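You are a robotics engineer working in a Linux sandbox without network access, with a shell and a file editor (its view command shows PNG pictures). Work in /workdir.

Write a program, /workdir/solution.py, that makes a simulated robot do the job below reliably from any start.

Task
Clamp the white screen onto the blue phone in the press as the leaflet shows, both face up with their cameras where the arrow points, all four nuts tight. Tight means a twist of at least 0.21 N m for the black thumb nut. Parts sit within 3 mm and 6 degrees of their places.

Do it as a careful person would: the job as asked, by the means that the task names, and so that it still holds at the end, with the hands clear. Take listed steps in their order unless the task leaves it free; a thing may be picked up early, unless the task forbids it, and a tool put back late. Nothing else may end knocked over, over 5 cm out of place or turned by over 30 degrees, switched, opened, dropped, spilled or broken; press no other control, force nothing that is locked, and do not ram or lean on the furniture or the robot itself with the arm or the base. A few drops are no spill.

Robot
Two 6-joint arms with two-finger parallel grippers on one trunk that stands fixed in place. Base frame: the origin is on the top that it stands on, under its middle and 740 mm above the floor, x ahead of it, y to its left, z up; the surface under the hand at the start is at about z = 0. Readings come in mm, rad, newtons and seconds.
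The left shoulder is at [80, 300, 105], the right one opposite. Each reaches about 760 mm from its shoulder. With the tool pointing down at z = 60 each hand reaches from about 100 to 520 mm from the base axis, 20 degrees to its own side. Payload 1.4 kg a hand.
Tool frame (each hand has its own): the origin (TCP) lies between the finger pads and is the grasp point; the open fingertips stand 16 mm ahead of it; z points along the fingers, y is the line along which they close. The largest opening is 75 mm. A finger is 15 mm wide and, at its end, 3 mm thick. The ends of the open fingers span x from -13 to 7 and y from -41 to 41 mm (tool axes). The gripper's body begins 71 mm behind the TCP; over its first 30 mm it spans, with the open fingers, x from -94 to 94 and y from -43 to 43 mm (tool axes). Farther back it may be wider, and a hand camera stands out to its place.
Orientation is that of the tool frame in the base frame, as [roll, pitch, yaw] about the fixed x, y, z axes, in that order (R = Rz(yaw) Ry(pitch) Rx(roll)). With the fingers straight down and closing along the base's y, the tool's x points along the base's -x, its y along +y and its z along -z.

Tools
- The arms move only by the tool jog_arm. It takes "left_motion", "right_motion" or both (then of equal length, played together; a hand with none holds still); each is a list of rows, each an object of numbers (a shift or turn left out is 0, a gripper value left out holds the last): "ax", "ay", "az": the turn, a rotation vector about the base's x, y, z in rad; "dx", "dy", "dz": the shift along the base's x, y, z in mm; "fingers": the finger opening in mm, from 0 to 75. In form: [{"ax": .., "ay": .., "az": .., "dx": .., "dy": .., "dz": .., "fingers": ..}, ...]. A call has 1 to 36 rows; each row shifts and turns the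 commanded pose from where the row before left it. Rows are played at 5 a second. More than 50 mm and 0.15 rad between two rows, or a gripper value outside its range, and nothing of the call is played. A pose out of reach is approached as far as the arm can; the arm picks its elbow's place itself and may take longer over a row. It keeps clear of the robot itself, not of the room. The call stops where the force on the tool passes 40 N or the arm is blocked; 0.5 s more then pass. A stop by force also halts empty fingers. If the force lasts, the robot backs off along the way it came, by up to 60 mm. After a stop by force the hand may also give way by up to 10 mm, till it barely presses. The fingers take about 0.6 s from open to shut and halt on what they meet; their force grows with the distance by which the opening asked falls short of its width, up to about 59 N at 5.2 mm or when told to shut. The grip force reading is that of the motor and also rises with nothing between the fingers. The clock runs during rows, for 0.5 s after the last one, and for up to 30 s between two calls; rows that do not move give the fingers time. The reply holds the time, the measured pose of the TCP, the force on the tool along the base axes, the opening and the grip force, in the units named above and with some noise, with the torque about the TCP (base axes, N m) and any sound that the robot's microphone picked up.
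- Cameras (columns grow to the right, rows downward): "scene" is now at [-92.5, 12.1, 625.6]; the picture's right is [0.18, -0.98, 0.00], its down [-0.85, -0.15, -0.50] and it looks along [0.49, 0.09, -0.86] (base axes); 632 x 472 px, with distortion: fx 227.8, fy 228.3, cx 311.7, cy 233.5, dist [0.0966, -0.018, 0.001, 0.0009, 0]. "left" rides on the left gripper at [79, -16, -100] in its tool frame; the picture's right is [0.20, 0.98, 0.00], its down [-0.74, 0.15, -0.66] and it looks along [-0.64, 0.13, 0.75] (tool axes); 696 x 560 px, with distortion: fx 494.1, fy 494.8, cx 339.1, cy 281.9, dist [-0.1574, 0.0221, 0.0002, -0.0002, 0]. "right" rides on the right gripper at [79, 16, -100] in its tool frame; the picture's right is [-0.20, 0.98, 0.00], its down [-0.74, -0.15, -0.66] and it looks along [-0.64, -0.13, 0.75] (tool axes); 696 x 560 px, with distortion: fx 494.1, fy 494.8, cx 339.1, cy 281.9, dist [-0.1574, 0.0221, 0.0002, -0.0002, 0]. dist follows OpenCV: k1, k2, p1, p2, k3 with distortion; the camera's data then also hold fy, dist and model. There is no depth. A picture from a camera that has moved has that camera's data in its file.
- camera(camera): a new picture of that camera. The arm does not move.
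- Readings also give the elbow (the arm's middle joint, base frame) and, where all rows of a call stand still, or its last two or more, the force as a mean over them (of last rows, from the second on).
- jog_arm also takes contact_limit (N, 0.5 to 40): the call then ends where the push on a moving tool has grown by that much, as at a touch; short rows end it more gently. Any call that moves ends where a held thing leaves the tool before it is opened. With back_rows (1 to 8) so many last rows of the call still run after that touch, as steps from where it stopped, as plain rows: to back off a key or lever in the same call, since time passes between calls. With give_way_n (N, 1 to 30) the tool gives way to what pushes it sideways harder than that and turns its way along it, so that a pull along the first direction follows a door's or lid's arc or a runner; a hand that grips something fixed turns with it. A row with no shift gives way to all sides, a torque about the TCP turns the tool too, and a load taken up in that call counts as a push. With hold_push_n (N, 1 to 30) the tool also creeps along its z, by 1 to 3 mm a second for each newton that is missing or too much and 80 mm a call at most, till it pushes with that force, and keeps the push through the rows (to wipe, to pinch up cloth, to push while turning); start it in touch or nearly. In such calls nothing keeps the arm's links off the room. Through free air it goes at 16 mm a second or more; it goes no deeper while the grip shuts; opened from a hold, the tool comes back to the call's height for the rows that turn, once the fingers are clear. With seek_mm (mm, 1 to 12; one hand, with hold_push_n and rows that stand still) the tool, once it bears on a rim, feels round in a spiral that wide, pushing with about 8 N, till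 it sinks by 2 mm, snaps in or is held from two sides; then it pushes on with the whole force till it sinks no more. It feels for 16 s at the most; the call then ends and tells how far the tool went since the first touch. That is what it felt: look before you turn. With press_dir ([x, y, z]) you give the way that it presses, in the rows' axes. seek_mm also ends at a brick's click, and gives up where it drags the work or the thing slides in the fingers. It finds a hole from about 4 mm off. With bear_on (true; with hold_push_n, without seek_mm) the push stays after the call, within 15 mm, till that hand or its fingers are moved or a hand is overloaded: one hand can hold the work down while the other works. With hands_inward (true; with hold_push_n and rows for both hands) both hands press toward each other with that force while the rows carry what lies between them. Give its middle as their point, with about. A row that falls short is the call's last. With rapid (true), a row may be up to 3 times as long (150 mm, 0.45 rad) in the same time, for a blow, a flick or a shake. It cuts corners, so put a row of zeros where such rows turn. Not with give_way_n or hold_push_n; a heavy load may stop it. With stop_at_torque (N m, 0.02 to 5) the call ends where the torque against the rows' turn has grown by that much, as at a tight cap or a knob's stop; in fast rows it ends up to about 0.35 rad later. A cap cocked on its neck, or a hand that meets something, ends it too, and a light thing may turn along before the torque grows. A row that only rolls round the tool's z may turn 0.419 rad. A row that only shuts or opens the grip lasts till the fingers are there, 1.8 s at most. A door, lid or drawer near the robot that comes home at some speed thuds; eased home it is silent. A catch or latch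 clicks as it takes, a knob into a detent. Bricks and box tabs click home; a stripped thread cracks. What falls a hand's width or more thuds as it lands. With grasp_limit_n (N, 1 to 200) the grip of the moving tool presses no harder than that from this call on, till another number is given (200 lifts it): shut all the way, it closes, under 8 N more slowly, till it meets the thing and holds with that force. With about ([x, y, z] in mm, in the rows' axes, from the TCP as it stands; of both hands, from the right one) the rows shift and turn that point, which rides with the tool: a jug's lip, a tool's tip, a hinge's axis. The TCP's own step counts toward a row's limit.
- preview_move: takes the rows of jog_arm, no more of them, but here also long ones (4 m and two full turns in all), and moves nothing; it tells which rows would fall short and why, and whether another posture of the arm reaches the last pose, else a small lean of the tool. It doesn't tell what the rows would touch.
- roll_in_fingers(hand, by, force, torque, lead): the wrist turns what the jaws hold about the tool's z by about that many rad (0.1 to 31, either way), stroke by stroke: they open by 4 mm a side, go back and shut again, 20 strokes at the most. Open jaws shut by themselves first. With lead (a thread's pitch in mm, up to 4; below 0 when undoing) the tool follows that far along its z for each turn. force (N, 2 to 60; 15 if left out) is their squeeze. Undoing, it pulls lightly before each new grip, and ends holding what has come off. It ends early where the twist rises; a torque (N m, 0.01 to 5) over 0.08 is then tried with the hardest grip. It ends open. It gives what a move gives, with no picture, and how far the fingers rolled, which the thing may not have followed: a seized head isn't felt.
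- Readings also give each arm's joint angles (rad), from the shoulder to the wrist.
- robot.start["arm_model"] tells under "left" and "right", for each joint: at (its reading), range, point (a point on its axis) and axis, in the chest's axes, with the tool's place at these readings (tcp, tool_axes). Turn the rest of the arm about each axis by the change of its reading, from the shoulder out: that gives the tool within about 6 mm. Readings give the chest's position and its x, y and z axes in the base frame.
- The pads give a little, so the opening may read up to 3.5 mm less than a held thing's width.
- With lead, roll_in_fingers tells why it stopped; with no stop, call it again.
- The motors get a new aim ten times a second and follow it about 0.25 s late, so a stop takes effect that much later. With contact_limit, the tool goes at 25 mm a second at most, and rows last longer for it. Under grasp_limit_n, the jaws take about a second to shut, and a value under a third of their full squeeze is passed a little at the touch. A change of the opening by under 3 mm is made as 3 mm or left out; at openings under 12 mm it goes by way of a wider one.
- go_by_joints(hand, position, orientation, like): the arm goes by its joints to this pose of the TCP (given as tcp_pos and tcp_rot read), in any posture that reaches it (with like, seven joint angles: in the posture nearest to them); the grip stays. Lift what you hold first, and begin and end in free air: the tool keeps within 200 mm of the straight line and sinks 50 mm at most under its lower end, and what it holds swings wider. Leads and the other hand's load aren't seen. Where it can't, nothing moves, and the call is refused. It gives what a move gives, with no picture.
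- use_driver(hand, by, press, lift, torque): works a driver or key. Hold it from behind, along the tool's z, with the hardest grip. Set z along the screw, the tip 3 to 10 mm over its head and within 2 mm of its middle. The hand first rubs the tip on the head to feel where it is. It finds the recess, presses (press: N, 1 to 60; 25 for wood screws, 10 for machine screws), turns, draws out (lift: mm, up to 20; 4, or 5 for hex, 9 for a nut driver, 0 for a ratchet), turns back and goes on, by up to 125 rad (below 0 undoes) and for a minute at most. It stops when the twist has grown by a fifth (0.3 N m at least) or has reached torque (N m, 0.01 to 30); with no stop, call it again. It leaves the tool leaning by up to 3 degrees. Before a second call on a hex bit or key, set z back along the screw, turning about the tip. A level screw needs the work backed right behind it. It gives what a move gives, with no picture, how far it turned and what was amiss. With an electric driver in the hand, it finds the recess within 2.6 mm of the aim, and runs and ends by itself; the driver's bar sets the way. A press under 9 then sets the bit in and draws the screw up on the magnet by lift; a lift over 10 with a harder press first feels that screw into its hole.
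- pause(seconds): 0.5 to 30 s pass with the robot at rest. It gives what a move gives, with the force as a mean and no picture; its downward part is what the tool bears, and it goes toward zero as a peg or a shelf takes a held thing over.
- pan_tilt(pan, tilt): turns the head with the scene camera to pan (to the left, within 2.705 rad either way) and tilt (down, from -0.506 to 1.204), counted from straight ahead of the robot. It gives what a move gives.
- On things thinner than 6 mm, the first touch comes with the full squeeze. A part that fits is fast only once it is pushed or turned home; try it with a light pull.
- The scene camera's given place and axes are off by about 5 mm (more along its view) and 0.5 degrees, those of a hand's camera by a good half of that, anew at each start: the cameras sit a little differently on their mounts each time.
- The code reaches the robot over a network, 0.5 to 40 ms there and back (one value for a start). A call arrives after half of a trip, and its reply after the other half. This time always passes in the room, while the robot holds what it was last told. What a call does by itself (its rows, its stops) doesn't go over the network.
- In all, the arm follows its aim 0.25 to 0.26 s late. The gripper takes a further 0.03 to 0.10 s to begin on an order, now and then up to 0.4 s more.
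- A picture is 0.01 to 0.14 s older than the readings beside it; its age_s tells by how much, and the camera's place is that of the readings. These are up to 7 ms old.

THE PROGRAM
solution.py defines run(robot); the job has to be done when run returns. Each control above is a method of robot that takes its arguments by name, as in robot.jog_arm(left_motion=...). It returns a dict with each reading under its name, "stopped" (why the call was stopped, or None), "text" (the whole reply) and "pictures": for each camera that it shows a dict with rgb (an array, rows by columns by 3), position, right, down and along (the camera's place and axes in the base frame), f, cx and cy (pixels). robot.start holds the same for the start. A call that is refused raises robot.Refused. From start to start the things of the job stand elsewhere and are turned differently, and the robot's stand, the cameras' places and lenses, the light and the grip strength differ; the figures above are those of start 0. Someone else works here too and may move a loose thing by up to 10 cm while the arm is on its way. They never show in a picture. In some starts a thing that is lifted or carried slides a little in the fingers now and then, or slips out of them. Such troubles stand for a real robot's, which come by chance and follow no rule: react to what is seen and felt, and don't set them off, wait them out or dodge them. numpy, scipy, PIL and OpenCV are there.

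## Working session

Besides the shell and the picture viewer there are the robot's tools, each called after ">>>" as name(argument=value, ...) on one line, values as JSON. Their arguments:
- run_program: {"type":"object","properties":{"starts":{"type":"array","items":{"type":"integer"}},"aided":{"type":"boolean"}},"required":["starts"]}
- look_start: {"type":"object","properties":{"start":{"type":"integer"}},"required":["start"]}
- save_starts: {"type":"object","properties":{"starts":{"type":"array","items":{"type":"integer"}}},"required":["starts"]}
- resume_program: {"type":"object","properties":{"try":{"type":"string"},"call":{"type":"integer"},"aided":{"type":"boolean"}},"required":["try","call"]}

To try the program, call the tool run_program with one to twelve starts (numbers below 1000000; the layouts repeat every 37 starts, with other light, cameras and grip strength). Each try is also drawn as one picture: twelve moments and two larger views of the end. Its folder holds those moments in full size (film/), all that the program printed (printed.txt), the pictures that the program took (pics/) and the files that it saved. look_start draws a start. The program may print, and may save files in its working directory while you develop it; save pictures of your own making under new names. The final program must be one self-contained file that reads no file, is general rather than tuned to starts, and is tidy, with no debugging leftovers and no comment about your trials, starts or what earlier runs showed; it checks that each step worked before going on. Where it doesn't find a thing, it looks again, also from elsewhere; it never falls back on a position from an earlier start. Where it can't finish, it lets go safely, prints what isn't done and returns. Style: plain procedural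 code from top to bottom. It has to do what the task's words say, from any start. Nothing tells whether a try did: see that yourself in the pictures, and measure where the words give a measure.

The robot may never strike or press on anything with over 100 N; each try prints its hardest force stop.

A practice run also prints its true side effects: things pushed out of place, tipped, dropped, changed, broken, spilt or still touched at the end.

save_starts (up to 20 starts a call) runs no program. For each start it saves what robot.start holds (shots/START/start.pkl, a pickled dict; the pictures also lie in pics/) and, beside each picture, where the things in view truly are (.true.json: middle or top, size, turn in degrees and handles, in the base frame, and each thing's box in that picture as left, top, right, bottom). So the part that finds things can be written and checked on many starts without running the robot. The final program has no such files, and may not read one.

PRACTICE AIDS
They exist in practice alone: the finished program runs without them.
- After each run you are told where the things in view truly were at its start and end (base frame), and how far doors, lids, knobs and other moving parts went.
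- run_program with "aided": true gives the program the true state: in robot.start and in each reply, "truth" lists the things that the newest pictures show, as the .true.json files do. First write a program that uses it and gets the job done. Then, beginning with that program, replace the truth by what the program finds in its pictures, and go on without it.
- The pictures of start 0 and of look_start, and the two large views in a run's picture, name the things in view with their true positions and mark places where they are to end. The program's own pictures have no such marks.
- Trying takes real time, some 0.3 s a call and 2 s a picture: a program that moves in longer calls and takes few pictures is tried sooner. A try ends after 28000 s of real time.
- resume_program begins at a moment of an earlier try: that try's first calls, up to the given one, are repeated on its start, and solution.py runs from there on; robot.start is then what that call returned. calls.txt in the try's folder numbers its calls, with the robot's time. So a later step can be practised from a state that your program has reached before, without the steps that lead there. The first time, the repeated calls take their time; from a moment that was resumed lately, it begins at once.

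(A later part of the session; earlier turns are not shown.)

```bash
cd /workdir; ls; wc -l src/*.py dev/*.py; ls runs | tail -20
```

```text
S0.pkl
S1.pkl
S2.pkl
S3.pkl
ba0.pkl
ba0.py
cal.py
calf.py
calp.pkl
calp.py
calq.py
calr.py
cals.py
crop.py
dev
dv.py
err_009_start0.pkl
err_009_start1.pkl
err_009_start2.pkl
err_009_start3.pkl
leaf.pkl
lg.py
map.py
mk.sh
mont.py
mont2.py
mount0.pkl
pics
press.pkl
runs
sheet.py
shots
solution.py
src
start0
t1.py
t10.py
t11.py
t12.py
t13.py
t14.py
t15.py
t16.py
t17.py
t18.py
t19.py
t2.py
t20.py
t21.py
t22.py
t23.py
t24.py
t25.py
t26.py
t27.py
t28.py
t29.py
t3.py
t30.py
t31.py
t32.py
t33.py
t34.py
t4.py
t5.py
t5b.py
t6.py
t7.py
t8.py
t9.py
tplan.py
tr.py
v
    91 src/10_geom.py
    72 src/15_arm.py
    75 src/20_edges.py
    41 src/25_hand.py
    96 src/27_parts.py
   163 src/30_fit.py
    86 src/35_colour.py
   106 src/40_calib.py
   144 src/45_room.py
   104 src/50_motion.py
   173 src/55_see.py
   156 src/58_survey.py
   188 src/60_plan.py
   212 src/65_handle.py
   121 src/70_screw.py
    62 src/80_main.py
    42 dev/base.py
    71 dev/dbg.py
    25 dev/e1.py
    26 dev/e2.py
     3 dev/e3.py
    17 dev/e4.py
     8 dev/e5.py
    26 dev/e6.py
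    21 dev/expl.py
    35 dev/h.py
    38 dev/kin.py
  2202 total
009_start0
009_start1
009_start2
009_start3
010_start1
011_start10
011_start12
011_start26
011_start3
012_start1
012_start6
013_start1
013_start6
014_start1
015_start1
016_start6
017_start0
017_start12
017_start3
017_start4
```

```bash
cd /workdir; cat src/10_geom.py src/15_arm.py src/20_edges.py src/25_hand.py src/27_parts.py
```

```text
import cv2
import numpy as np
from scipy.optimize import linear_sum_assignment
from scipy.spatial.transform import Rotation

# ---------------------------------------------------------------- geometry (mm, rad; poses are 4 x 4)

UP = np.array([0.0, 0.0, 1.0])


def unit(v):
    v = np.asarray(v, float)
    return v / (np.linalg.norm(v, axis=-1, keepdims=True) + 1e-12)


def turn(v):
    return cv2.Rodrigues(np.asarray(v, float))[0]


def turn_of(R):
    return Rotation.from_matrix(R).as_rotvec()


def pose(p=(0, 0, 0), R=None):
    T = np.eye(4)
    T[:3, 3] = p
    if R is not None:
        T[:3, :3] = R
    return T


def flat(x, y, z=0.0, yaw=0.0):
    return pose((x, y, z), turn([0, 0, yaw]))


def inv(T):
    return pose(-T[:3, :3].T @ T[:3, 3], T[:3, :3].T)


def apply(T, X):
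    return np.asarray(X, float) @ T[:3, :3].T + T[:3, 3]


def step_of(T):
    return np.r_[T[:3, 3], turn_of(T[:3, :3])]


def stepped(d):
    return pose(d[:3], turn(d[3:]))


def yaw_of(T):
    return np.arctan2(T[1, 0], T[0, 0])


def tilt_of(T):
    return np.arccos(np.clip(T[2, 2], -1, 1))


def wrap(a):
    return (a + np.pi) % (2 * np.pi) - np.pi


def gap_between(A, B):
    d = step_of(inv(A) @ B)
    return np.linalg.norm(d[:3]), np.linalg.norm(d[3:])


def lifted(T, dz):
    return pose((0, 0, dz)) @ T


def rect(x0, x1, y0, y1):
    return np.array([[x0, y0], [x1, y0], [x1, y1], [x0, y1]], float)


def circle(r, x=0.0, y=0.0, n=32):
    a = np.arange(n) * 2 * np.pi / n
    return np.c_[x + r * np.cos(a), y + r * np.sin(a)]


def rounded(a, b, r):
    t = np.linspace(0, np.pi / 2, 4)
    corners = [(a - r, b - r), (r - a, b - r), (r - a, r - b), (a - r, r - b)]
    return np.vstack([np.c_[x + r * np.cos(t + k * np.pi / 2), y + r * np.sin(t + k * np.pi / 2)]
                      for k, (x, y) in enumerate(corners)])


def at_height(poly, z):
    return np.c_[poly, np.full(len(poly), float(z))]


# ---------------------------------------------------------------- the arms

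HANDS = ("left", "right")
JOINTS = [0, 1, 3, 4, 5, 6]
DOWN = np.diag([-1.0, 1.0, -1.0])


def arm_of(start, hand):
    """The arm's joints, and the measures of its upper arm, forearm and wrist."""
    model = start["arm_model"][hand]
    at, axis = np.array(model["at"])[JOINTS], unit(np.array(model["axis"])[JOINTS])
    point = np.array(model["point"])[JOINTS] + np.round(start["chest position"])
    tool = pose(model["tcp"] + np.round(start["chest position"]),
                Rotation.from_matrix(np.array(model["tool_axes"]).T).as_matrix())
    wrist = point[5] + axis[5] * ((point[4] - point[5]) @ axis[5])
    links = np.diff([*point[1:4], wrist], axis=0)
    out = np.cross(axis[1], UP)
    foot = np.r_[point[0, :2], point[1, 2]]
    return dict(limits=np.array(model["range"])[JOINTS], side=-np.sign(axis[0, 2]), wrist=apply(inv(tool), wrist),
                shoulder=(foot, (point[1] - foot) @ out), lengths=np.linalg.norm(links, axis=1),
                bend=wrap(np.arctan2(links @ out, links @ UP) - np.cumsum(at[1:4])))


def arm_at(arm, q):
    """For joint angles: the tool's pose, and the points of shoulder, elbow, wrist bend and wrist."""
    q = np.asarray(q, float)[..., None]
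    heading = -arm["side"] * q[..., 0, :]
    out = np.cos(heading) * (1, 0, 0) + np.sin(heading) * (0, 1, 0)
    across = np.cross(UP, out)
    angles = np.cumsum(q[..., 1:4, :], -2) + arm["bend"][:, None]
    links = np.sin(angles) * out[..., None, :] + np.cos(angles) * UP
    shoulder = (arm["shoulder"][0] + out * arm["shoulder"][1])[..., None, :]
    points = np.cumsum(np.concatenate([shoulder, links * arm["lengths"][:, None]], -2), -2)
    z = np.sin(q[..., 4, :]) * links[..., 2, :] - arm["side"] * np.cos(q[..., 4, :]) * across
    pivot, roll = np.cross(links[..., 2, :], across), -arm["side"] * q[..., 5, :]
    x = np.sin(roll) * np.cross(pivot, z) - np.cos(roll) * pivot
    T = np.zeros(q.shape[:-2] + (4, 4))
    T[..., :3, :3], T[..., 3, 3] = np.stack([x, np.cross(z, x), z], -1), 1
    T[..., :3, 3] = points[..., 3, :] - T[..., :3, :3] @ arm["wrist"]
    return T, points


def tool_at(arm, q):
    return arm_at(arm, q)[0]


def joints_for(arm, T):
    """The joint angles for tool poses; a pose out of reach gives a stretched arm."""
    R = T[..., :3, :3]
    wrist = T[..., :3, 3] + R @ arm["wrist"]
    out = unit((wrist - arm["shoulder"][0]) * (1, 1, 0))
    across, along = np.cross(UP, out), R[..., 2]
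    sideways = (along * across).sum(-1)
    last = unit(along - across * sideways[..., None])
    a, b, c = arm["lengths"]
    span = wrist - c * last - arm["shoulder"][0] - out * arm["shoulder"][1]
    d = np.linalg.norm(span, axis=-1)
    lean = np.arctan2((span * out).sum(-1), span[..., 2])
    upper = lean - np.arccos(np.clip((a * a + d * d - b * b) / (2 * a * d), -1, 1))
    fore = lean + np.arccos(np.clip((b * b + d * d - a * a) / (2 * b * d), -1, 1))
    hand = np.arctan2((last * out).sum(-1), last[..., 2]) % (2 * np.pi)
    sums = np.stack([upper, fore, hand], -1) - arm["bend"]
    pivot = np.cross(last, across)
    roll = np.arctan2((R[..., 1] * pivot).sum(-1), -(R[..., 0] * pivot).sum(-1))
    return np.stack([-arm["side"] * np.arctan2(out[..., 1], out[..., 0]), *np.moveaxis(np.diff(sums, prepend=0), -1, 0),
                     np.arccos(-arm["side"] * sideways), -arm["side"] * roll], -1)


def aimed(yaw, lean=0.0, towards=0.0):
    """The tool pointing down with its camera side opposite yaw, leant so that its fingers point towards a heading."""
    return turn(lean * np.array([np.sin(towards), -np.cos(towards), 0])) @ turn([0, 0, yaw]) @ DOWN
# ---------------------------------------------------------------- edge models
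# An edge is a row: start, end, the normals of its two faces, the way out of the shape, the mix of red, green
# and blue in which the shape stands out (zeros: any), and its weight where both faces are seen.

ANY = (0, 0, 0)
DARK = (-0.58, -0.58, -0.58)
LIGHT = (0.58, 0.58, 0.58)
RED = (0.82, -0.41, -0.41)
ORANGE = (0.7, 0, -0.7)
GREEN = (-0.85, 0.45, -0.25)
YELLOW = (0.41, 0.41, -0.82)
BLUE = (-0.7, 0, 0.7)


def drawn(poly, z, colour, hole=False):
    """The outline of a flat mark; poly runs counterclockwise."""
    a = at_height(poly, z)
    b = np.roll(a, -1, 0)
    out = unit(np.cross(b - a, UP)) * (-1 if hole else 1)
    return [np.r_[p, q, UP, UP, o, colour, -1] for p, q, o in zip(a, b, out)], []


def loft(rings, colour, crease=0.5, smooth=False, solid=True):
    """A body through rings (polygon, height), from the bottom up."""
    rings = [at_height(p, z) for p, z in rings]
    n = len(rings[0])
    sides = [unit(np.cross(np.roll(a, -1, 0) - a, b - a)) for a, b in zip(rings, rings[1:])]
    faces = [np.tile(-UP, (n, 1))] + sides + [np.tile(UP, (n, 1))]
    edges = []
    for k, ring in enumerate(rings):
        for i in range(n):
            f, g = faces[k][i], faces[k + 1][i]
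            edges.append(np.r_[ring[i], ring[(i + 1) % n], f, g, unit(f + g), colour, crease])
            if k < len(sides):
                f, g = sides[k][i - 1], sides[k][i]
                edges.append(np.r_[ring[i], rings[k + 1][i], f, g, unit(f + g), colour, 0 if smooth else crease])
    planes = [np.r_[-UP, rings[0][0, 2]], np.r_[UP, -rings[-1][0, 2]]]
    planes += [np.r_[f, -f @ p] for ring, side in zip(rings, sides) for p, f in zip(ring, side)]
    return edges, [np.array(planes)] if solid else []


def block(poly, z0, z1, colour, **kind):
    return loft([(poly, z0), (poly, z1)], colour, **kind)


def only_hiding(piece):
    return [], piece[1]


def sample_count(length, spacing):
    return np.maximum(1, np.round(length / spacing)).astype(int)


def shifted(piece, T):
    R = T[:3, :3]
    edges = [np.r_[apply(T, e[:6].reshape(2, 3)).ravel(), (e[6:15].reshape(3, 3) @ R.T).ravel(), e[15:]] for e in piece[0]]
    return edges, [planes @ inv(T) for planes in piece[1]]


def make_model(pieces, spacing, one_colour=False):
    """Points along the edges of the pieces, and the convex bodies that may hide them."""
    E = np.array([e for piece in pieces for e in piece[0]])
    length = np.linalg.norm(E[:, 3:6] - E[:, :3], axis=1)
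    count = sample_count(length, spacing)
    index = np.repeat(np.arange(len(E)), count)
    t = np.concatenate([(np.arange(c) + 0.5) / c for c in count])[:, None]
    E = E[index]
    return dict(X=E[:, :3] * (1 - t) + E[:, 3:6] * t, along=unit(E[:, 3:6] - E[:, :3]), f=E[:, 6:9], g=E[:, 9:12],
                out=E[:, 12:15], colour=E[:, 15:18], crease=E[:, 18], span=(length / count)[index],
                bodies=[b for piece in pieces for b in piece[1]], one_colour=one_colour)



def narrowed(model, factor):
    return dict(model, X=model["X"] * (1, factor, 1), bodies=[planes / (1, factor, 1, 1) for planes in model["bodies"]])
# ---------------------------------------------------------------- the gripper (tool frame)

# Sections of a finger: z, back x, front x, and its inner and outer face, counted from the opening.
FINGER = [(-66, -72, 7, 3.3, 26), (-53, -67.6, 5.8, 3.55, 25.2), (-10.8, -29.9, 5.8, 0.87, 7.6),
          (16.1, -6.6, 5.8, 0.03, 2.8)]


def finger_rings(gap, side):
    return [(rect(back, front, *sorted((side * (gap / 2 + a), side * (gap / 2 + b)))), z)
            for z, back, front, a, b in FINGER]


def finger_model(gap):
    pieces = []
    for side in (1, -1):
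        rings = finger_rings(gap, side)
        pieces.append(loft(rings[1:], DARK, crease=0, solid=False))
        pieces += [only_hiding(loft(rings[k:k + 2], DARK)) for k in range(3)]
    return make_model(pieces, 1.0)


def free_of_gripper(view, mount, gap):
    free = np.ones(view["img"].shape[:2], np.uint8)
    for side in (1, -1):
        rings = [at_height(*ring) for ring in finger_rings(gap, side)]
        for a, b in zip(rings, rings[1:]):
            X = np.vstack([a + (b - a) * t for t in np.linspace(0, 1, 4)])
            for k in range(0, 12, 4):
                hull = cv2.convexHull(np.round(project(view, apply(inv(mount), X[k:k + 8]))).astype(np.int32))
                cv2.fillConvexPoly(free, hull, 0)
    rail = project(view, apply(inv(mount), [(7, y, -58) for y in np.linspace(-75, 75, 9)]))
    cv2.fillPoly(free, [np.round(np.vstack([rail, rail[::-1] + (0, 600)])).astype(np.int32)], 0)
    return cv2.erode(free, np.ones((3, 3), np.uint8))


def nominal_mount(hand):
    s = 1 if hand == "left" else -1
    right, along = unit([0.203 * s, 0.979, 0]), unit([-0.643, 0.133 * s, 0.754])
    right = unit(right - along * (right @ along))
    return pose((78.7, -16.45 * s, -99.4), np.c_[right, np.cross(along, right), along])

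# ---------------------------------------------------------------- the parts (own frames: on their foot, z up)

SLAB_TOP, PIN_TOP, POST_TOP, PLATE_TOP = 14.0, 26.0, 68.0, 6.0
CORNERS = [(1, 1), (1, -1), (-1, -1), (-1, 1)]
POSTS = np.array(CORNERS) * (98.0, 35.0)
PINS = np.array(CORNERS) * (70.5, 37.0)


def arrow(tail, head, tip, shaft, wide, y):
    return np.array([[tail, -shaft], [head, -shaft], [head, -wide], [tip, 0], [head, wide], [head, shaft],
                     [tail, shaft]]) + (0, y)


def press_model():
    """x runs along the arrow."""
    slab = rect(-119.9, 119.9, -59.9, 59.9)
    pieces = [loft([(slab, 0), (slab, 12.6), (rect(-118.5, 118.5, -58.5, 58.5), SLAB_TOP)], ANY, crease=0),
              drawn(arrow(-40, 17.8, 40, 6.05, 15, 0), SLAB_TOP, ORANGE),
              drawn(arrow(-25, 11, 25, 2.4, 6, -52), SLAB_TOP, ORANGE)]
    pieces += [only_hiding(block(rect(*ends, -12, 12), 0, 5, ANY)) for ends in ((-143, -120), (120, 143))]
    for post, pin in zip(POSTS, PINS):
        rod, square = circle(3.9, *post, 24), rect(-3, 3, -3, 3) + pin
        pieces.append(loft([(rod, SLAB_TOP), (rod, 66.5), (circle(3.1, *post, 24), POST_TOP)], ANY, crease=0, smooth=True))
        pieces.append(loft([(square, SLAB_TOP), (square, 24.2), (rect(-1.7, 1.7, -1.7, 1.7) + pin, PIN_TOP)], ANY))
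    return make_model(pieces, 1.5)


def phone_model():
    """x runs towards the camera."""
    marks = [(rounded(60.1, 26.6, 4.5), LIGHT), (rect(-45.3, 15.1, -21.2, 21.2), DARK),
             (rect(20.2, 47.8, -21.2, 21.2), DARK), (rect(23.7, 36.6, -3.15, 16.8), LIGHT),
             (rect(25, 44.2, -14.3, -8), LIGHT), (rect(-56.8, -49.3, -14.7, 14.7), DARK),
             (circle(1, n=12) * (3.8, 4.7) + (54.8, 0), DARK)]
    body = only_hiding(block(rounded(63, 29.5, 4), 0, 8, ANY))
    return make_model([body] + [drawn(poly, 8, colour) for poly, colour in marks], 1.5)


def screen_model():
    """x runs towards the camera."""
    marks = [rect(-52.2, 48.5, -26.45, 26.45), circle(3.1, 56.05, 0, 12), rect(55, 56.8, 8.4, 19.9)]
    return make_model([block(rounded(63, 29.55, 4), 0.4, 2, LIGHT, crease=0)] + [drawn(m, 2, DARK) for m in marks], 1.5)


def pad_model():
    return make_model([block(rounded(62, 28.4, 4), 0.8, 10, YELLOW, smooth=True)], 1.5)


def plate_model():
    knob = [(circle(13.4), 14), (circle(14.65), 15.2), (circle(14.65), 32.4), (circle(13.4), 33.6)]
    pieces = [block(rect(-112, 112, -48, 48), 0.8, PLATE_TOP, RED, crease=0.3), loft(knob, DARK, crease=0, smooth=True),
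              only_hiding(block(circle(9), PLATE_TOP, 14, DARK))]
    return make_model(pieces + [drawn(circle(4.6, *post, 12), PLATE_TOP, DARK) for post in POSTS], 1.5)


def stop_model():
    """The origin is under the hole; the arms run along -x and -y."""
    arm = [(rect(-21, -6, -7, 3), 0), (rect(-21, -6, -7, 3), 11.2), (rect(-21, -6, -4.8, 3), 14)]
    return make_model([block(rect(-7, 8, -7, 8), 0, 14, DARK, crease=0), drawn(rect(-3.15, 3.15, -3.15, 3.15), 14, DARK),
                       loft(arm, DARK, crease=0), loft([(p[::-1, ::-1], z) for p, z in arm], DARK, crease=0)], 1.0, True)


def spring_model():
    return make_model([block(circle(9.4), 0, 12, GREEN, crease=0.3, smooth=True), drawn(circle(4.3, n=16), 12, DARK)], 1.0)


def nut_model():
    rings = [(circle(14.1), 0), (circle(14.7), 0.6), (circle(14.7), 12.4), (circle(14.1), 13)]
    return make_model([loft(rings, DARK, crease=0, smooth=True), drawn(circle(4, n=16), 13, DARK)], 1.0)


LEAFLET_FACE = pose((0, -96, 2), turn([np.radians(62), 0, 0]))


def leaflet_model():
    pictures = [rect(34, 166, 15, 74), np.array([[-89, 141], [-22, 123], [-9, 141], [-76, 158]]),
                np.array([[-155, 59], [-60, 28], [-45, 56], [-135, 78]])]
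    pieces = [block(rect(-210, 210, 0, 298), -2, 0, LIGHT, crease=0)] + [drawn(p, 0, (0, -0.7, -0.7)) for p in pictures]
    return make_model([shifted(piece, LEAFLET_FACE) for piece in pieces], 4)


def part_kind(model, low, high, count, width, squeeze, **more):
    """A kind of part: its box, how many there are, its width in the fingers and the force that holds it."""
    return dict(model=model, low=np.array(low, float), high=np.array(high, float), count=count, width=width,
                squeeze=squeeze, **more)


PRESS, LEAFLET = press_model(), leaflet_model()
KINDS = {"stop": part_kind(stop_model(), (-21, -21, 0), (8, 8, 14), 4, 29, 30, colour="dark"),
         "phone": part_kind(phone_model(), (-63, -29.5, 0), (63, 29.5, 8), 1, 59, 25, colour="dark"),
         "screen": part_kind(screen_model(), (-63, -29.5, 0), (63, 29.5, 2), 1, 59, 15, colour="dark"),
         "pad": part_kind(pad_model(), (-62, -28.5, 0), (62, 28.5, 10), 1, 57, 5, colour="yellow"),
         "plate": part_kind(plate_model(), (-112, -48, 0), (112, 48, PLATE_TOP), 1, 29.5, 45, colour="red"),
         "spring": part_kind(spring_model(), (-9.5, -9.5, 0), (9.5, 9.5, 12), 4, 19, 5, colour="green"),
         "nut": part_kind(nut_model(), (-15, -15, 0), (15, 15, 13), 4, 30, 25, colour="dark")}
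ROUND = ("spring", "nut")
SOFT = {"spring": 1.7, "pad": 0.4}  # by how much it stays wider than the opening that holds it
```

```bash
cd /workdir; cat src/30_fit.py src/35_colour.py src/40_calib.py
```

```text
# ---------------------------------------------------------------- fitting models to pictures
# A view is a dict: img, the lens, cam (the camera's pose) and free (the pixels that the gripper leaves free).


def project(view, X):
    z = np.maximum(X[..., 2], 1.0)
    x, y = X[..., 0] / z, X[..., 1] / z
    k1, k2, p1, p2 = view["dist"][:4]
    r2 = np.minimum(x * x + y * y, 4.0)
    k = 1 + k1 * r2 + k2 * r2 * r2
    return np.stack([view["f"] * (x * k + 2 * p1 * x * y + p2 * (r2 + 2 * x * x)) + view["cx"],
                     view["fy"] * (y * k + p1 * (r2 + 2 * y * y) + 2 * p2 * x * y) + view["cy"]], -1)


def pixels_of(view, X):
    return project(view, apply(inv(view["cam"]), X))


def rays_of(view, uv):
    K = np.array([[view["f"], 0, view["cx"]], [0, view["fy"], view["cy"]], [0, 0, 1]])
    stop = (cv2.TERM_CRITERIA_COUNT, 20, 0)
    xy = cv2.undistortPointsIter(np.asarray(uv, float).reshape(-1, 1, 2), K, view["dist"], None, None, stop)
    return unit(np.c_[xy.reshape(-1, 2), np.ones(len(xy))]) @ view["cam"][:3, :3].T


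def on_level(view, uv, z):
    """Where the rays through these pixels meet the height z."""
    d, eye = rays_of(view, uv), view["cam"][:3, 3]
    return eye + d * ((z - eye[2]) / np.minimum(d[:, 2], -1e-3))[:, None]


def mask_at(mask, uv):
    u, v = np.round(uv[..., 0]).astype(int), np.round(uv[..., 1]).astype(int)
    inside = (u >= 2) & (v >= 2) & (u < mask.shape[1] - 2) & (v < mask.shape[0] - 2)
    return inside & (mask[np.where(inside, v, 0), np.where(inside, u, 0)] > 0)


def hidden_by(bodies, X, eye):
    """Which of the points lie behind one of the convex bodies."""
    hidden = np.zeros(len(X), bool)
    for planes in bodies:
        a, b = X @ planes[:, :3].T + planes[:, 3], planes[:, :3] @ eye + planes[:, 3]
        t = a / np.where(np.abs(a - b) < 1e-9, 1e-9, a - b)
        enter = np.where((a > 0) & (b <= 0), t, 0).max(1)
        leave = np.where((a <= 0) & (b > 0), t, 1).min(1)
        hidden |= (enter < leave) & ~((a > 0) & (b > 0)).any(1)
    return hidden


def visible_edges(view, model, T, others=()):
    """The model's points in sight at pose T: index, pixel, outward normal in the picture, colour and weight."""
    C = inv(view["cam"]) @ T
    eye = inv(C)[:3, 3]
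    to_eye = unit(eye - model["X"])
    f, g = (model["f"] * to_eye).sum(1) > 0, (model["g"] * to_eye).sum(1) > 0
    fold = f & g & (model["crease"] > 0)
    i = np.flatnonzero((f != g) | fold | (f & (model["crease"] < 0)))
    X = apply(C, model["X"][i])
    uv = project(view, X)
    keep = (X[:, 2] > 20) & mask_at(view["free"], uv)
    i, X, uv = i[keep], X[keep], uv[keep]
    near = model["X"][i] + 0.15 * model["out"][i] + 0.3 * to_eye[i]
    beyond = near - to_eye[i] * (60 * model["one_colour"] * (f != g)[i])[:, None]
    keep = ~hidden_by(model["bodies"], beyond, eye)
    for other, S in others:
        rel = inv(S) @ T
        keep &= ~hidden_by(other["bodies"], apply(rel, near), apply(rel, eye))
    i, X, uv = i[keep], X[keep], uv[keep]
    tangent = (project(view, X + 0.1 * model["along"][i] @ C[:3, :3].T) - uv) / 0.1
    normal = unit(tangent[:, ::-1] * (1, -1))
    outward = project(view, X + 0.1 * model["out"][i] @ C[:3, :3].T) - uv
    normal *= np.where((normal * outward).sum(1) < 0, -1, 1)[:, None]
    weight = np.minimum(np.linalg.norm(tangent, axis=1) * model["span"][i] / 4, 2)
    weight *= np.where(fold[i], model["crease"][i], 1)
    return i, uv, normal, model["colour"][i] * ~fold[i, None], weight


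def edge_strength(view, uv, normal, colour, reach):
    """For each point, how strongly an edge shows at each pixel from -reach to reach along its normal."""
    s = np.arange(-reach - 2, reach + 3, dtype=np.float32)
    line = uv[:, None] + s[:, None] * normal[:, None]
    side = (normal[:, ::-1] * (1, -1))[:, None]
    profile = 0
    for k in (-1.2, 0, 1.2):
        at = (line + k * side).astype(np.float32)
        profile = profile + cv2.remap(view["img"], at, None, cv2.INTER_LINEAR, borderMode=cv2.BORDER_REPLICATE) / 3
    slope = (profile[:, :-2] - profile[:, 2:]) / (profile[:, 1:-1].mean(2, keepdims=True) * 0.15 + 100) * 115
    signed = (slope * colour[:, None]).sum(2)
    strength = np.where(colour.any(1)[:, None], signed, np.linalg.norm(slope, axis=2))
    return strength * mask_at(view["free"], line[:, 1:-1])


def find_edges(view, uv, normal, colour, reach):
    """The offset of the likeliest edge along each normal, and how far it can be trusted (0 to 1)."""
    g = edge_strength(view, uv, normal, colour, reach)
    a, b, c = g[:, :-2], g[:, 1:-1], g[:, 2:]
    s = np.arange(-reach, reach + 1)
    peak = (b >= a) & (b > c) & (a != 0) & (c != 0)
    k = np.argmax(np.where(peak, b, 0) * np.exp(-0.7 * (s / reach) ** 2), 1)
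    rows = np.arange(len(uv))
    a, b, c, peak = a[rows, k], b[rows, k], c[rows, k], peak[rows, k]
    offset = s[k] + 0.5 * (a - c) / np.minimum(a - 2 * b + c, -1e-6)
    return np.where(peak, offset, 0), peak * np.clip((b - 4) / 14, 0, 1)


def edge_rows(view, C, X, normal):
    """How far each edge point moves along its normal for a small step of the model in its own frame."""
    Xc = apply(C, X)
    uv = project(view, Xc)
    J = np.stack([((project(view, Xc + 0.01 * C[:3, k]) - uv) * normal).sum(1) / 0.01 for k in range(3)], 1)
    return np.c_[J, np.cross(X, J)]


def spread(*sigma):
    """The information of a pose that is known to so many mm (three) and degrees (three)."""
    return np.diag(1 / np.r_[sigma[:3], np.radians(sigma[3:])] ** 2)


def fit(view, model, T, prior, reaches=(8, 5, 3, 3), others=(), mean=None):
    """Draws the pose T to the picture's edges; prior is the information that ties it to mean (or to T)."""
    mean = T if mean is None else mean
    result = dict(T=T, info=np.zeros((6, 6)), match=0.0, length=0.0)
    for reach in reaches:
        i, uv, normal, colour, weight = visible_edges(view, model, T, others)
        if len(i) < 8:
            break
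        offset, trust = find_edges(view, uv, normal, colour, reach)
        J = edge_rows(view, inv(view["cam"]) @ T, model["X"][i], normal)
        off_mean = step_of(inv(T) @ mean)
        d = np.zeros(6)
        for scale in np.geomspace(reach, max(0.5, reach / 6), 6):
            w = weight * trust / (1 + ((offset - J @ d) / scale) ** 2) ** 2
            info = J.T @ (J * w[:, None])
            d = np.linalg.solve(info + prior, J.T @ (w * offset) + prior @ off_mean)
        T = T @ stepped(d)
        hit = weight * trust * (np.abs(offset - J @ d) < np.maximum(1, 0.4 * np.linalg.norm(J[:, :3], axis=1)))
        result = dict(T=T, info=info, match=hit.sum() / weight.sum(), length=4 * hit.sum())
    return result


def slid_to_edges(view, model, T, shift, others=()):
    """Slides the model over the picture by up to shift pixels; gives how well it lies at best, and its pose."""
    i, uv, normal, colour, weight = visible_edges(view, model, T, others)
    if len(i) < 8:
        return 0.0, T
    if "slopes" not in view:
        soft = cv2.GaussianBlur(view["img"], (0, 0), 1.4)
        view["slopes"] = [cv2.Sobel(soft, -1, *d) / 4 * (view["free"][..., None] > 0) for d in ((1, 0), (0, 1))]
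    k = slice(None, None, 1 + len(i) // 250)
    uv, normal, colour, weight = uv[k], normal[k], colour[k], weight[k]
    steps = np.arange(-shift, shift + 1, 2 if shift < 30 else 3)
    grid = np.stack(np.meshgrid(steps, steps), -1).reshape(-1, 2)
    at = (uv[:, None] + grid).astype(np.float32)
    gx, gy = [cv2.remap(g, at, None, cv2.INTER_NEAREST) for g in view["slopes"]]
    slope = -gx * normal[:, None, :1] - gy * normal[:, None, 1:]
    signed = np.einsum("nkc,nc->nk", slope, colour)
    strength = np.where(colour.any(1)[:, None], signed, np.linalg.norm(slope, axis=2))
    score = weight @ np.clip(strength / 20, -0.3, 1) / weight.sum()
    best = np.argmax(score * (1 - 0.1 * (grid ** 2).sum(1) / max(shift, 1) ** 2))
    distance = np.linalg.norm(apply(T, model["X"][i]).mean(0) - view["cam"][:3, 3])
    before, after = rays_of(view, [uv.mean(0), uv.mean(0) + grid[best]])
    return score[best], pose((after - before) * distance) @ T

# ---------------------------------------------------------------- colours (the table top is scaled to a grey of 150)


def coloured(view, name):
    r, g, b = np.moveaxis(view["img"] + 4, 2, 0)
    if name == "dark":
        light = (r + g + b) / 3
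        size = 2 * int(view["f"] ** 2 / 5000 + 4) + 1
        around = cv2.morphologyEx(light * view["free"], cv2.MORPH_CLOSE, np.ones((size, size), np.uint8))
        mask = (light < np.clip(0.55 * around, 45, 85)) & (r < 1.35 * g) & (g < 1.35 * r + 3)
    else:
        mask = {"green": (g > 1.45 * r) & (g > 1.1 * b) & (g > 28), "red": (r > 1.9 * g) & (g < 1.5 * b) & (r > 45),
                "orange": (r > 1.2 * g) & (g > 1.2 * b), "yellow": (g > 1.8 * b) & (r < 1.3 * g) & (g > 70)}[name]
    return (mask * view["free"]).astype(np.uint8)


def blobs(view, mask, z, least, most):
    """Patches of a mask that cover so many square mm at the height z: their middle, area, long way and size."""
    count, labels, stats, _ = cv2.connectedComponentsWithStats(mask)
    found = []
    for k in range(1, count):
        if stats[k, 4] < 4:
            continue
        uv = np.argwhere(labels == k)[:, ::-1].astype(float)
        uv = uv[::1 + len(uv) // 3000]
        X, du, dv = [on_level(view, uv + d, z)[:, :2] for d in ((0, 0), (1, 0), (0, 1))]
        du, dv = du - X, dv - X
        cell = np.abs(du[:, 0] * dv[:, 1] - du[:, 1] * dv[:, 0]) + 1e-9
        area = cell.mean() * stats[k, 4]
        if least < area < most and np.abs(X).max() < 1200:
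            middle = np.average(X, 0, cell)
            sizes, ways = np.linalg.eigh(np.cov(X.T, aweights=cell))
            found.append(dict(at=middle, area=area, yaw=np.arctan2(ways[1, 1], ways[0, 1]),
                              size=np.sqrt(12 * np.maximum(sizes[::-1], 0)), pixel=uv.mean(0), points=X))
    return found


def table_colour(view):
    grid = [(x, y, 0) for x in range(90, 420, 10) for y in range(-230, 231, 10)]
    uv = pixels_of(view, grid)
    ahead = apply(inv(view["cam"]), grid)[:, 2] > 50
    u, v = np.round(uv[ahead & mask_at(view["free"], uv)]).astype(int).T
    colours = view["img"][v, u]
    colours = colours[colours.sum(1) > 0.6 * np.percentile(colours.sum(1), 80)]
    tint = colours / colours.sum(1, keepdims=True)
    crowd = (np.linalg.norm(tint[::5, None] - tint, axis=2) < 0.012)
    warm = np.argsort(tint[::5, 0] - tint[::5, 2]).argsort() / len(crowd)
    return np.median(colours[crowd[np.argmax(crowd.sum(1) * (0.2 + warm))]], 0)


def best_fit(view, model, guesses, prior, shift, reaches, others=(), keep=3, mean=None):
    """Tries the guessed poses and gives the fit that matches best."""
    slid = [(*slid_to_edges(view, model, T, shift, others), T) for T in guesses]
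    slid.sort(key=lambda s: -s[0])
    fits = [fit(view, model, T, prior, reaches, others, guess if mean is None else mean) for _, T, guess in slid[:keep]]
    return max(fits, key=lambda f: f["match"], default=dict(T=None, match=0.0, length=0.0))


def colours_at(view, X):
    """The picture's colours at those of the points that it shows."""
    uv = pixels_of(view, X)
    seen = mask_at(view["free"], uv) & (apply(inv(view["cam"]), X)[:, 2] > 20)
    u, v = np.round(uv[seen]).astype(int).T
    return view["img"][v, u], seen


def arrow_evidence(view, T):
    """Above zero where the arrows on the press lie as T has them, below where they lie the other way round."""
    marks = at_height([(x, y) for x in (20, 22, 24) for y in (-10, -9, 9, 10)] + [(x, -52) for x in range(-20, 21, 3)], SLAB_TOP)
    sides = [colours_at(view, apply(T @ flat(0, 0, 0, a), marks))[0] @ ORANGE for a in (0, np.pi)]
    return sides[0].mean() - sides[1].mean() if min(map(len, sides)) > 8 else 0.0


def find_press(view):
    guesses = [flat(*b["at"], 0, b["yaw"] + a) for b in blobs(view, coloured(view, "orange"), SLAB_TOP, 300, 2500)
               for a in (0, np.pi)]
    prior = spread(20, 20, 3, 0.5, 0.5, 10)
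    found = best_fit(view, PRESS, guesses, prior, 4, (5, 4, 3, 2, 2), keep=4)
    if found["match"] > 0 and arrow_evidence(view, found["T"]) < 0:
        found = fit(view, PRESS, found["T"] @ flat(0, 0, 0, np.pi), prior, (3, 2, 2))
    return found


def find_leaflet(view, press):
    guesses = [press @ flat(x, 282) for x in range(-180, 181, 30)]
    return best_fit(view, LEAFLET, guesses, spread(40, 15, 5, 0.7, 0.7, 4), 10, (6, 4, 3, 2, 2))

# ---------------------------------------------------------------- where the hands truly are
# A Kalman filter learns, from pictures of the press, each arm's joint offsets (6) and the error of its foot (6),
# and the press's place (x, y, yaw). The state of the whole job is kept in S.

S = {}
ERRORS = {"left": slice(0, 12), "right": slice(12, 24)}
ARM_SAG = np.radians([0, 0.45, -0.3, 0, 0, 0, 0, 0, 0, 0, -0.95, 0])
ARM_DOUBT = np.r_[np.radians([0.4, 0.5, 0.4, 3, 1.6, 2.2]), 1.3, 1.8, 1.3, np.radians([0.2, 0.3, 0.15])]
PLAY = np.r_[0.5, 0.5, 0.5, np.radians([0.14, 0.14, 0.14])]


def begin_filter(press):
    """In the arms' rest pose the fingertips are read truly, which ties each foot's shift to the other errors."""
    state, tied = np.r_[ARM_SAG, ARM_SAG, press[:2, 3], yaw_of(press)], np.eye(27)
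    for hand in HANDS:
        home, foot = S["home"][hand], ERRORS[hand].start + np.arange(6, 9)
        tips = np.array([corrected(hand, home, state + d)[:3, 3] for d in np.vstack([np.zeros(27), 1e-4 * np.eye(27)])])
        tied[foot] += tied[foot] - (tips[1:] - tips[0]).T / 1e-4
        state[foot] += home[:3, 3] - tips[0]
    S["state"] = state
    S["doubt"] = tied @ np.diag(np.r_[ARM_DOUBT, ARM_DOUBT, 8, 8, np.radians(1.2)] ** 2) @ tied.T


def press_pose(state=None):
    x, y, yaw = (S["state"] if state is None else state)[24:]
    return flat(x, y, 0, yaw)


def foot_error(hand, state):
    foot = pose(S["arm"][hand]["shoulder"][0] * (1, 1, 0))
    return foot @ stepped(state[ERRORS[hand]][6:]) @ inv(foot)


def with_offsets(arm, T, offsets):
    return tool_at(arm, joints_for(arm, T) + offsets)


def corrected(hand, reading, state=None):
    state = S["state"] if state is None else state
    return foot_error(hand, state) @ with_offsets(S["arm"][hand], reading, state[ERRORS[hand]][:6])


def as_read(hand, T):
    return with_offsets(S["arm"][hand], inv(foot_error(hand, S["state"])) @ T, -S["state"][ERRORS[hand]][:6])


def joints_of(hand, T):
    return joints_for(S["arm"][hand], inv(foot_error(hand, S["state"])) @ T)


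def tool_for(hand, q):
    return foot_error(hand, S["state"]) @ tool_at(S["arm"][hand], q)


def leeway(hand, q):
    """How far these joint angles are from the limits, and the elbow from being stretched."""
    low, high = S["arm"][hand]["limits"].T + S["state"][ERRORS[hand]][:6]
    return np.minimum(q - np.maximum(low, [-2.4, -0.7, 0.38, -9, 0.5, -9]), np.minimum(high, [2.4, 9, 2.8, 9, 2.65, 9]) - q).min(-1)


def carried(T):
    """Takes a small step in one frame to the same step in a frame in which that one has the pose T."""
    R = T[:3, :3]
    return np.block([[R, np.cross(T[:3, 3], R.T).T], [np.zeros((3, 3)), R]])


def seen_doubt(view, T, press=False):
    """How a thing at T would seem to shift with the filter's state, and the covariance that the joints' play adds."""
    hand, columns = view["hand"], []
    tool = corrected(hand, view["reading"])
    for k in range(27):
        state = S["state"] + 1e-4 * (np.arange(27) == k)
        thing = press_pose(state) @ inv(press_pose()) @ T if press else T
        moved = corrected(hand, view["reading"], state) if k // 12 == HANDS.index(hand) else tool
        columns.append(step_of(inv(T) @ tool @ inv(moved) @ thing) / 1e-4)
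    G = carried(inv(T) @ tool)
    return np.array(columns).T, G @ np.diag(PLAY ** 2) @ G.T


def learn_from_press(view, others=()):
    """Finds the press in a hand's picture and improves the filter; gives the fit, in the view's new frame."""
    P = press_pose()
    H, play = seen_doubt(view, P, True)
    doubt = H @ S["doubt"] @ H.T + play
    distance = np.linalg.norm(view["cam"][:3, 3] - P[:3, 3])
    shift = int(np.clip(3 * np.sqrt(np.trace(doubt[:3, :3])) * view["f"] / distance, 8, 75))
    turns = np.radians([0, -2.5, 2.5, -5, 5]) if shift > 20 else [0]
    reaches = (14, 9, 6, 4, 3, 2, 2) if shift > 20 else (5, 4, 3, 2, 2)
    found = best_fit(view, PRESS, [P @ flat(0, 0, 0, a) for a in turns], np.linalg.inv(doubt), shift, reaches, others,
                     mean=P)
    if found["match"] < 0.55 or found["length"] < (350 if shift > 20 else 130):
        return None
    noise = play + np.linalg.inv(found["info"] / 4 + spread(30, 30, 30, 10, 10, 10))
    miss, total = step_of(inv(P) @ found["T"]), H @ S["doubt"] @ H.T + noise
    if miss @ np.linalg.solve(total, miss) > 60:
        return None
    gain = S["doubt"] @ H.T @ np.linalg.inv(total)
    S["state"] = S["state"] + gain @ miss
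    S["doubt"] = S["doubt"] - gain @ H @ S["doubt"] + np.diag(np.r_[ARM_DOUBT, ARM_DOUBT, 0, 0, 0] / 100) ** 2
    S["leaflet"] = press_pose() @ inv(P) @ S["leaflet"]
    for part in S["parts"]:
        part["T"] = press_pose() @ inv(P) @ part["T"]
    camera = corrected(view["hand"], view["reading"]) @ S["mount"][view["hand"]]
    found["T"], view["cam"] = camera @ inv(view["cam"]) @ found["T"], camera
    return found
```

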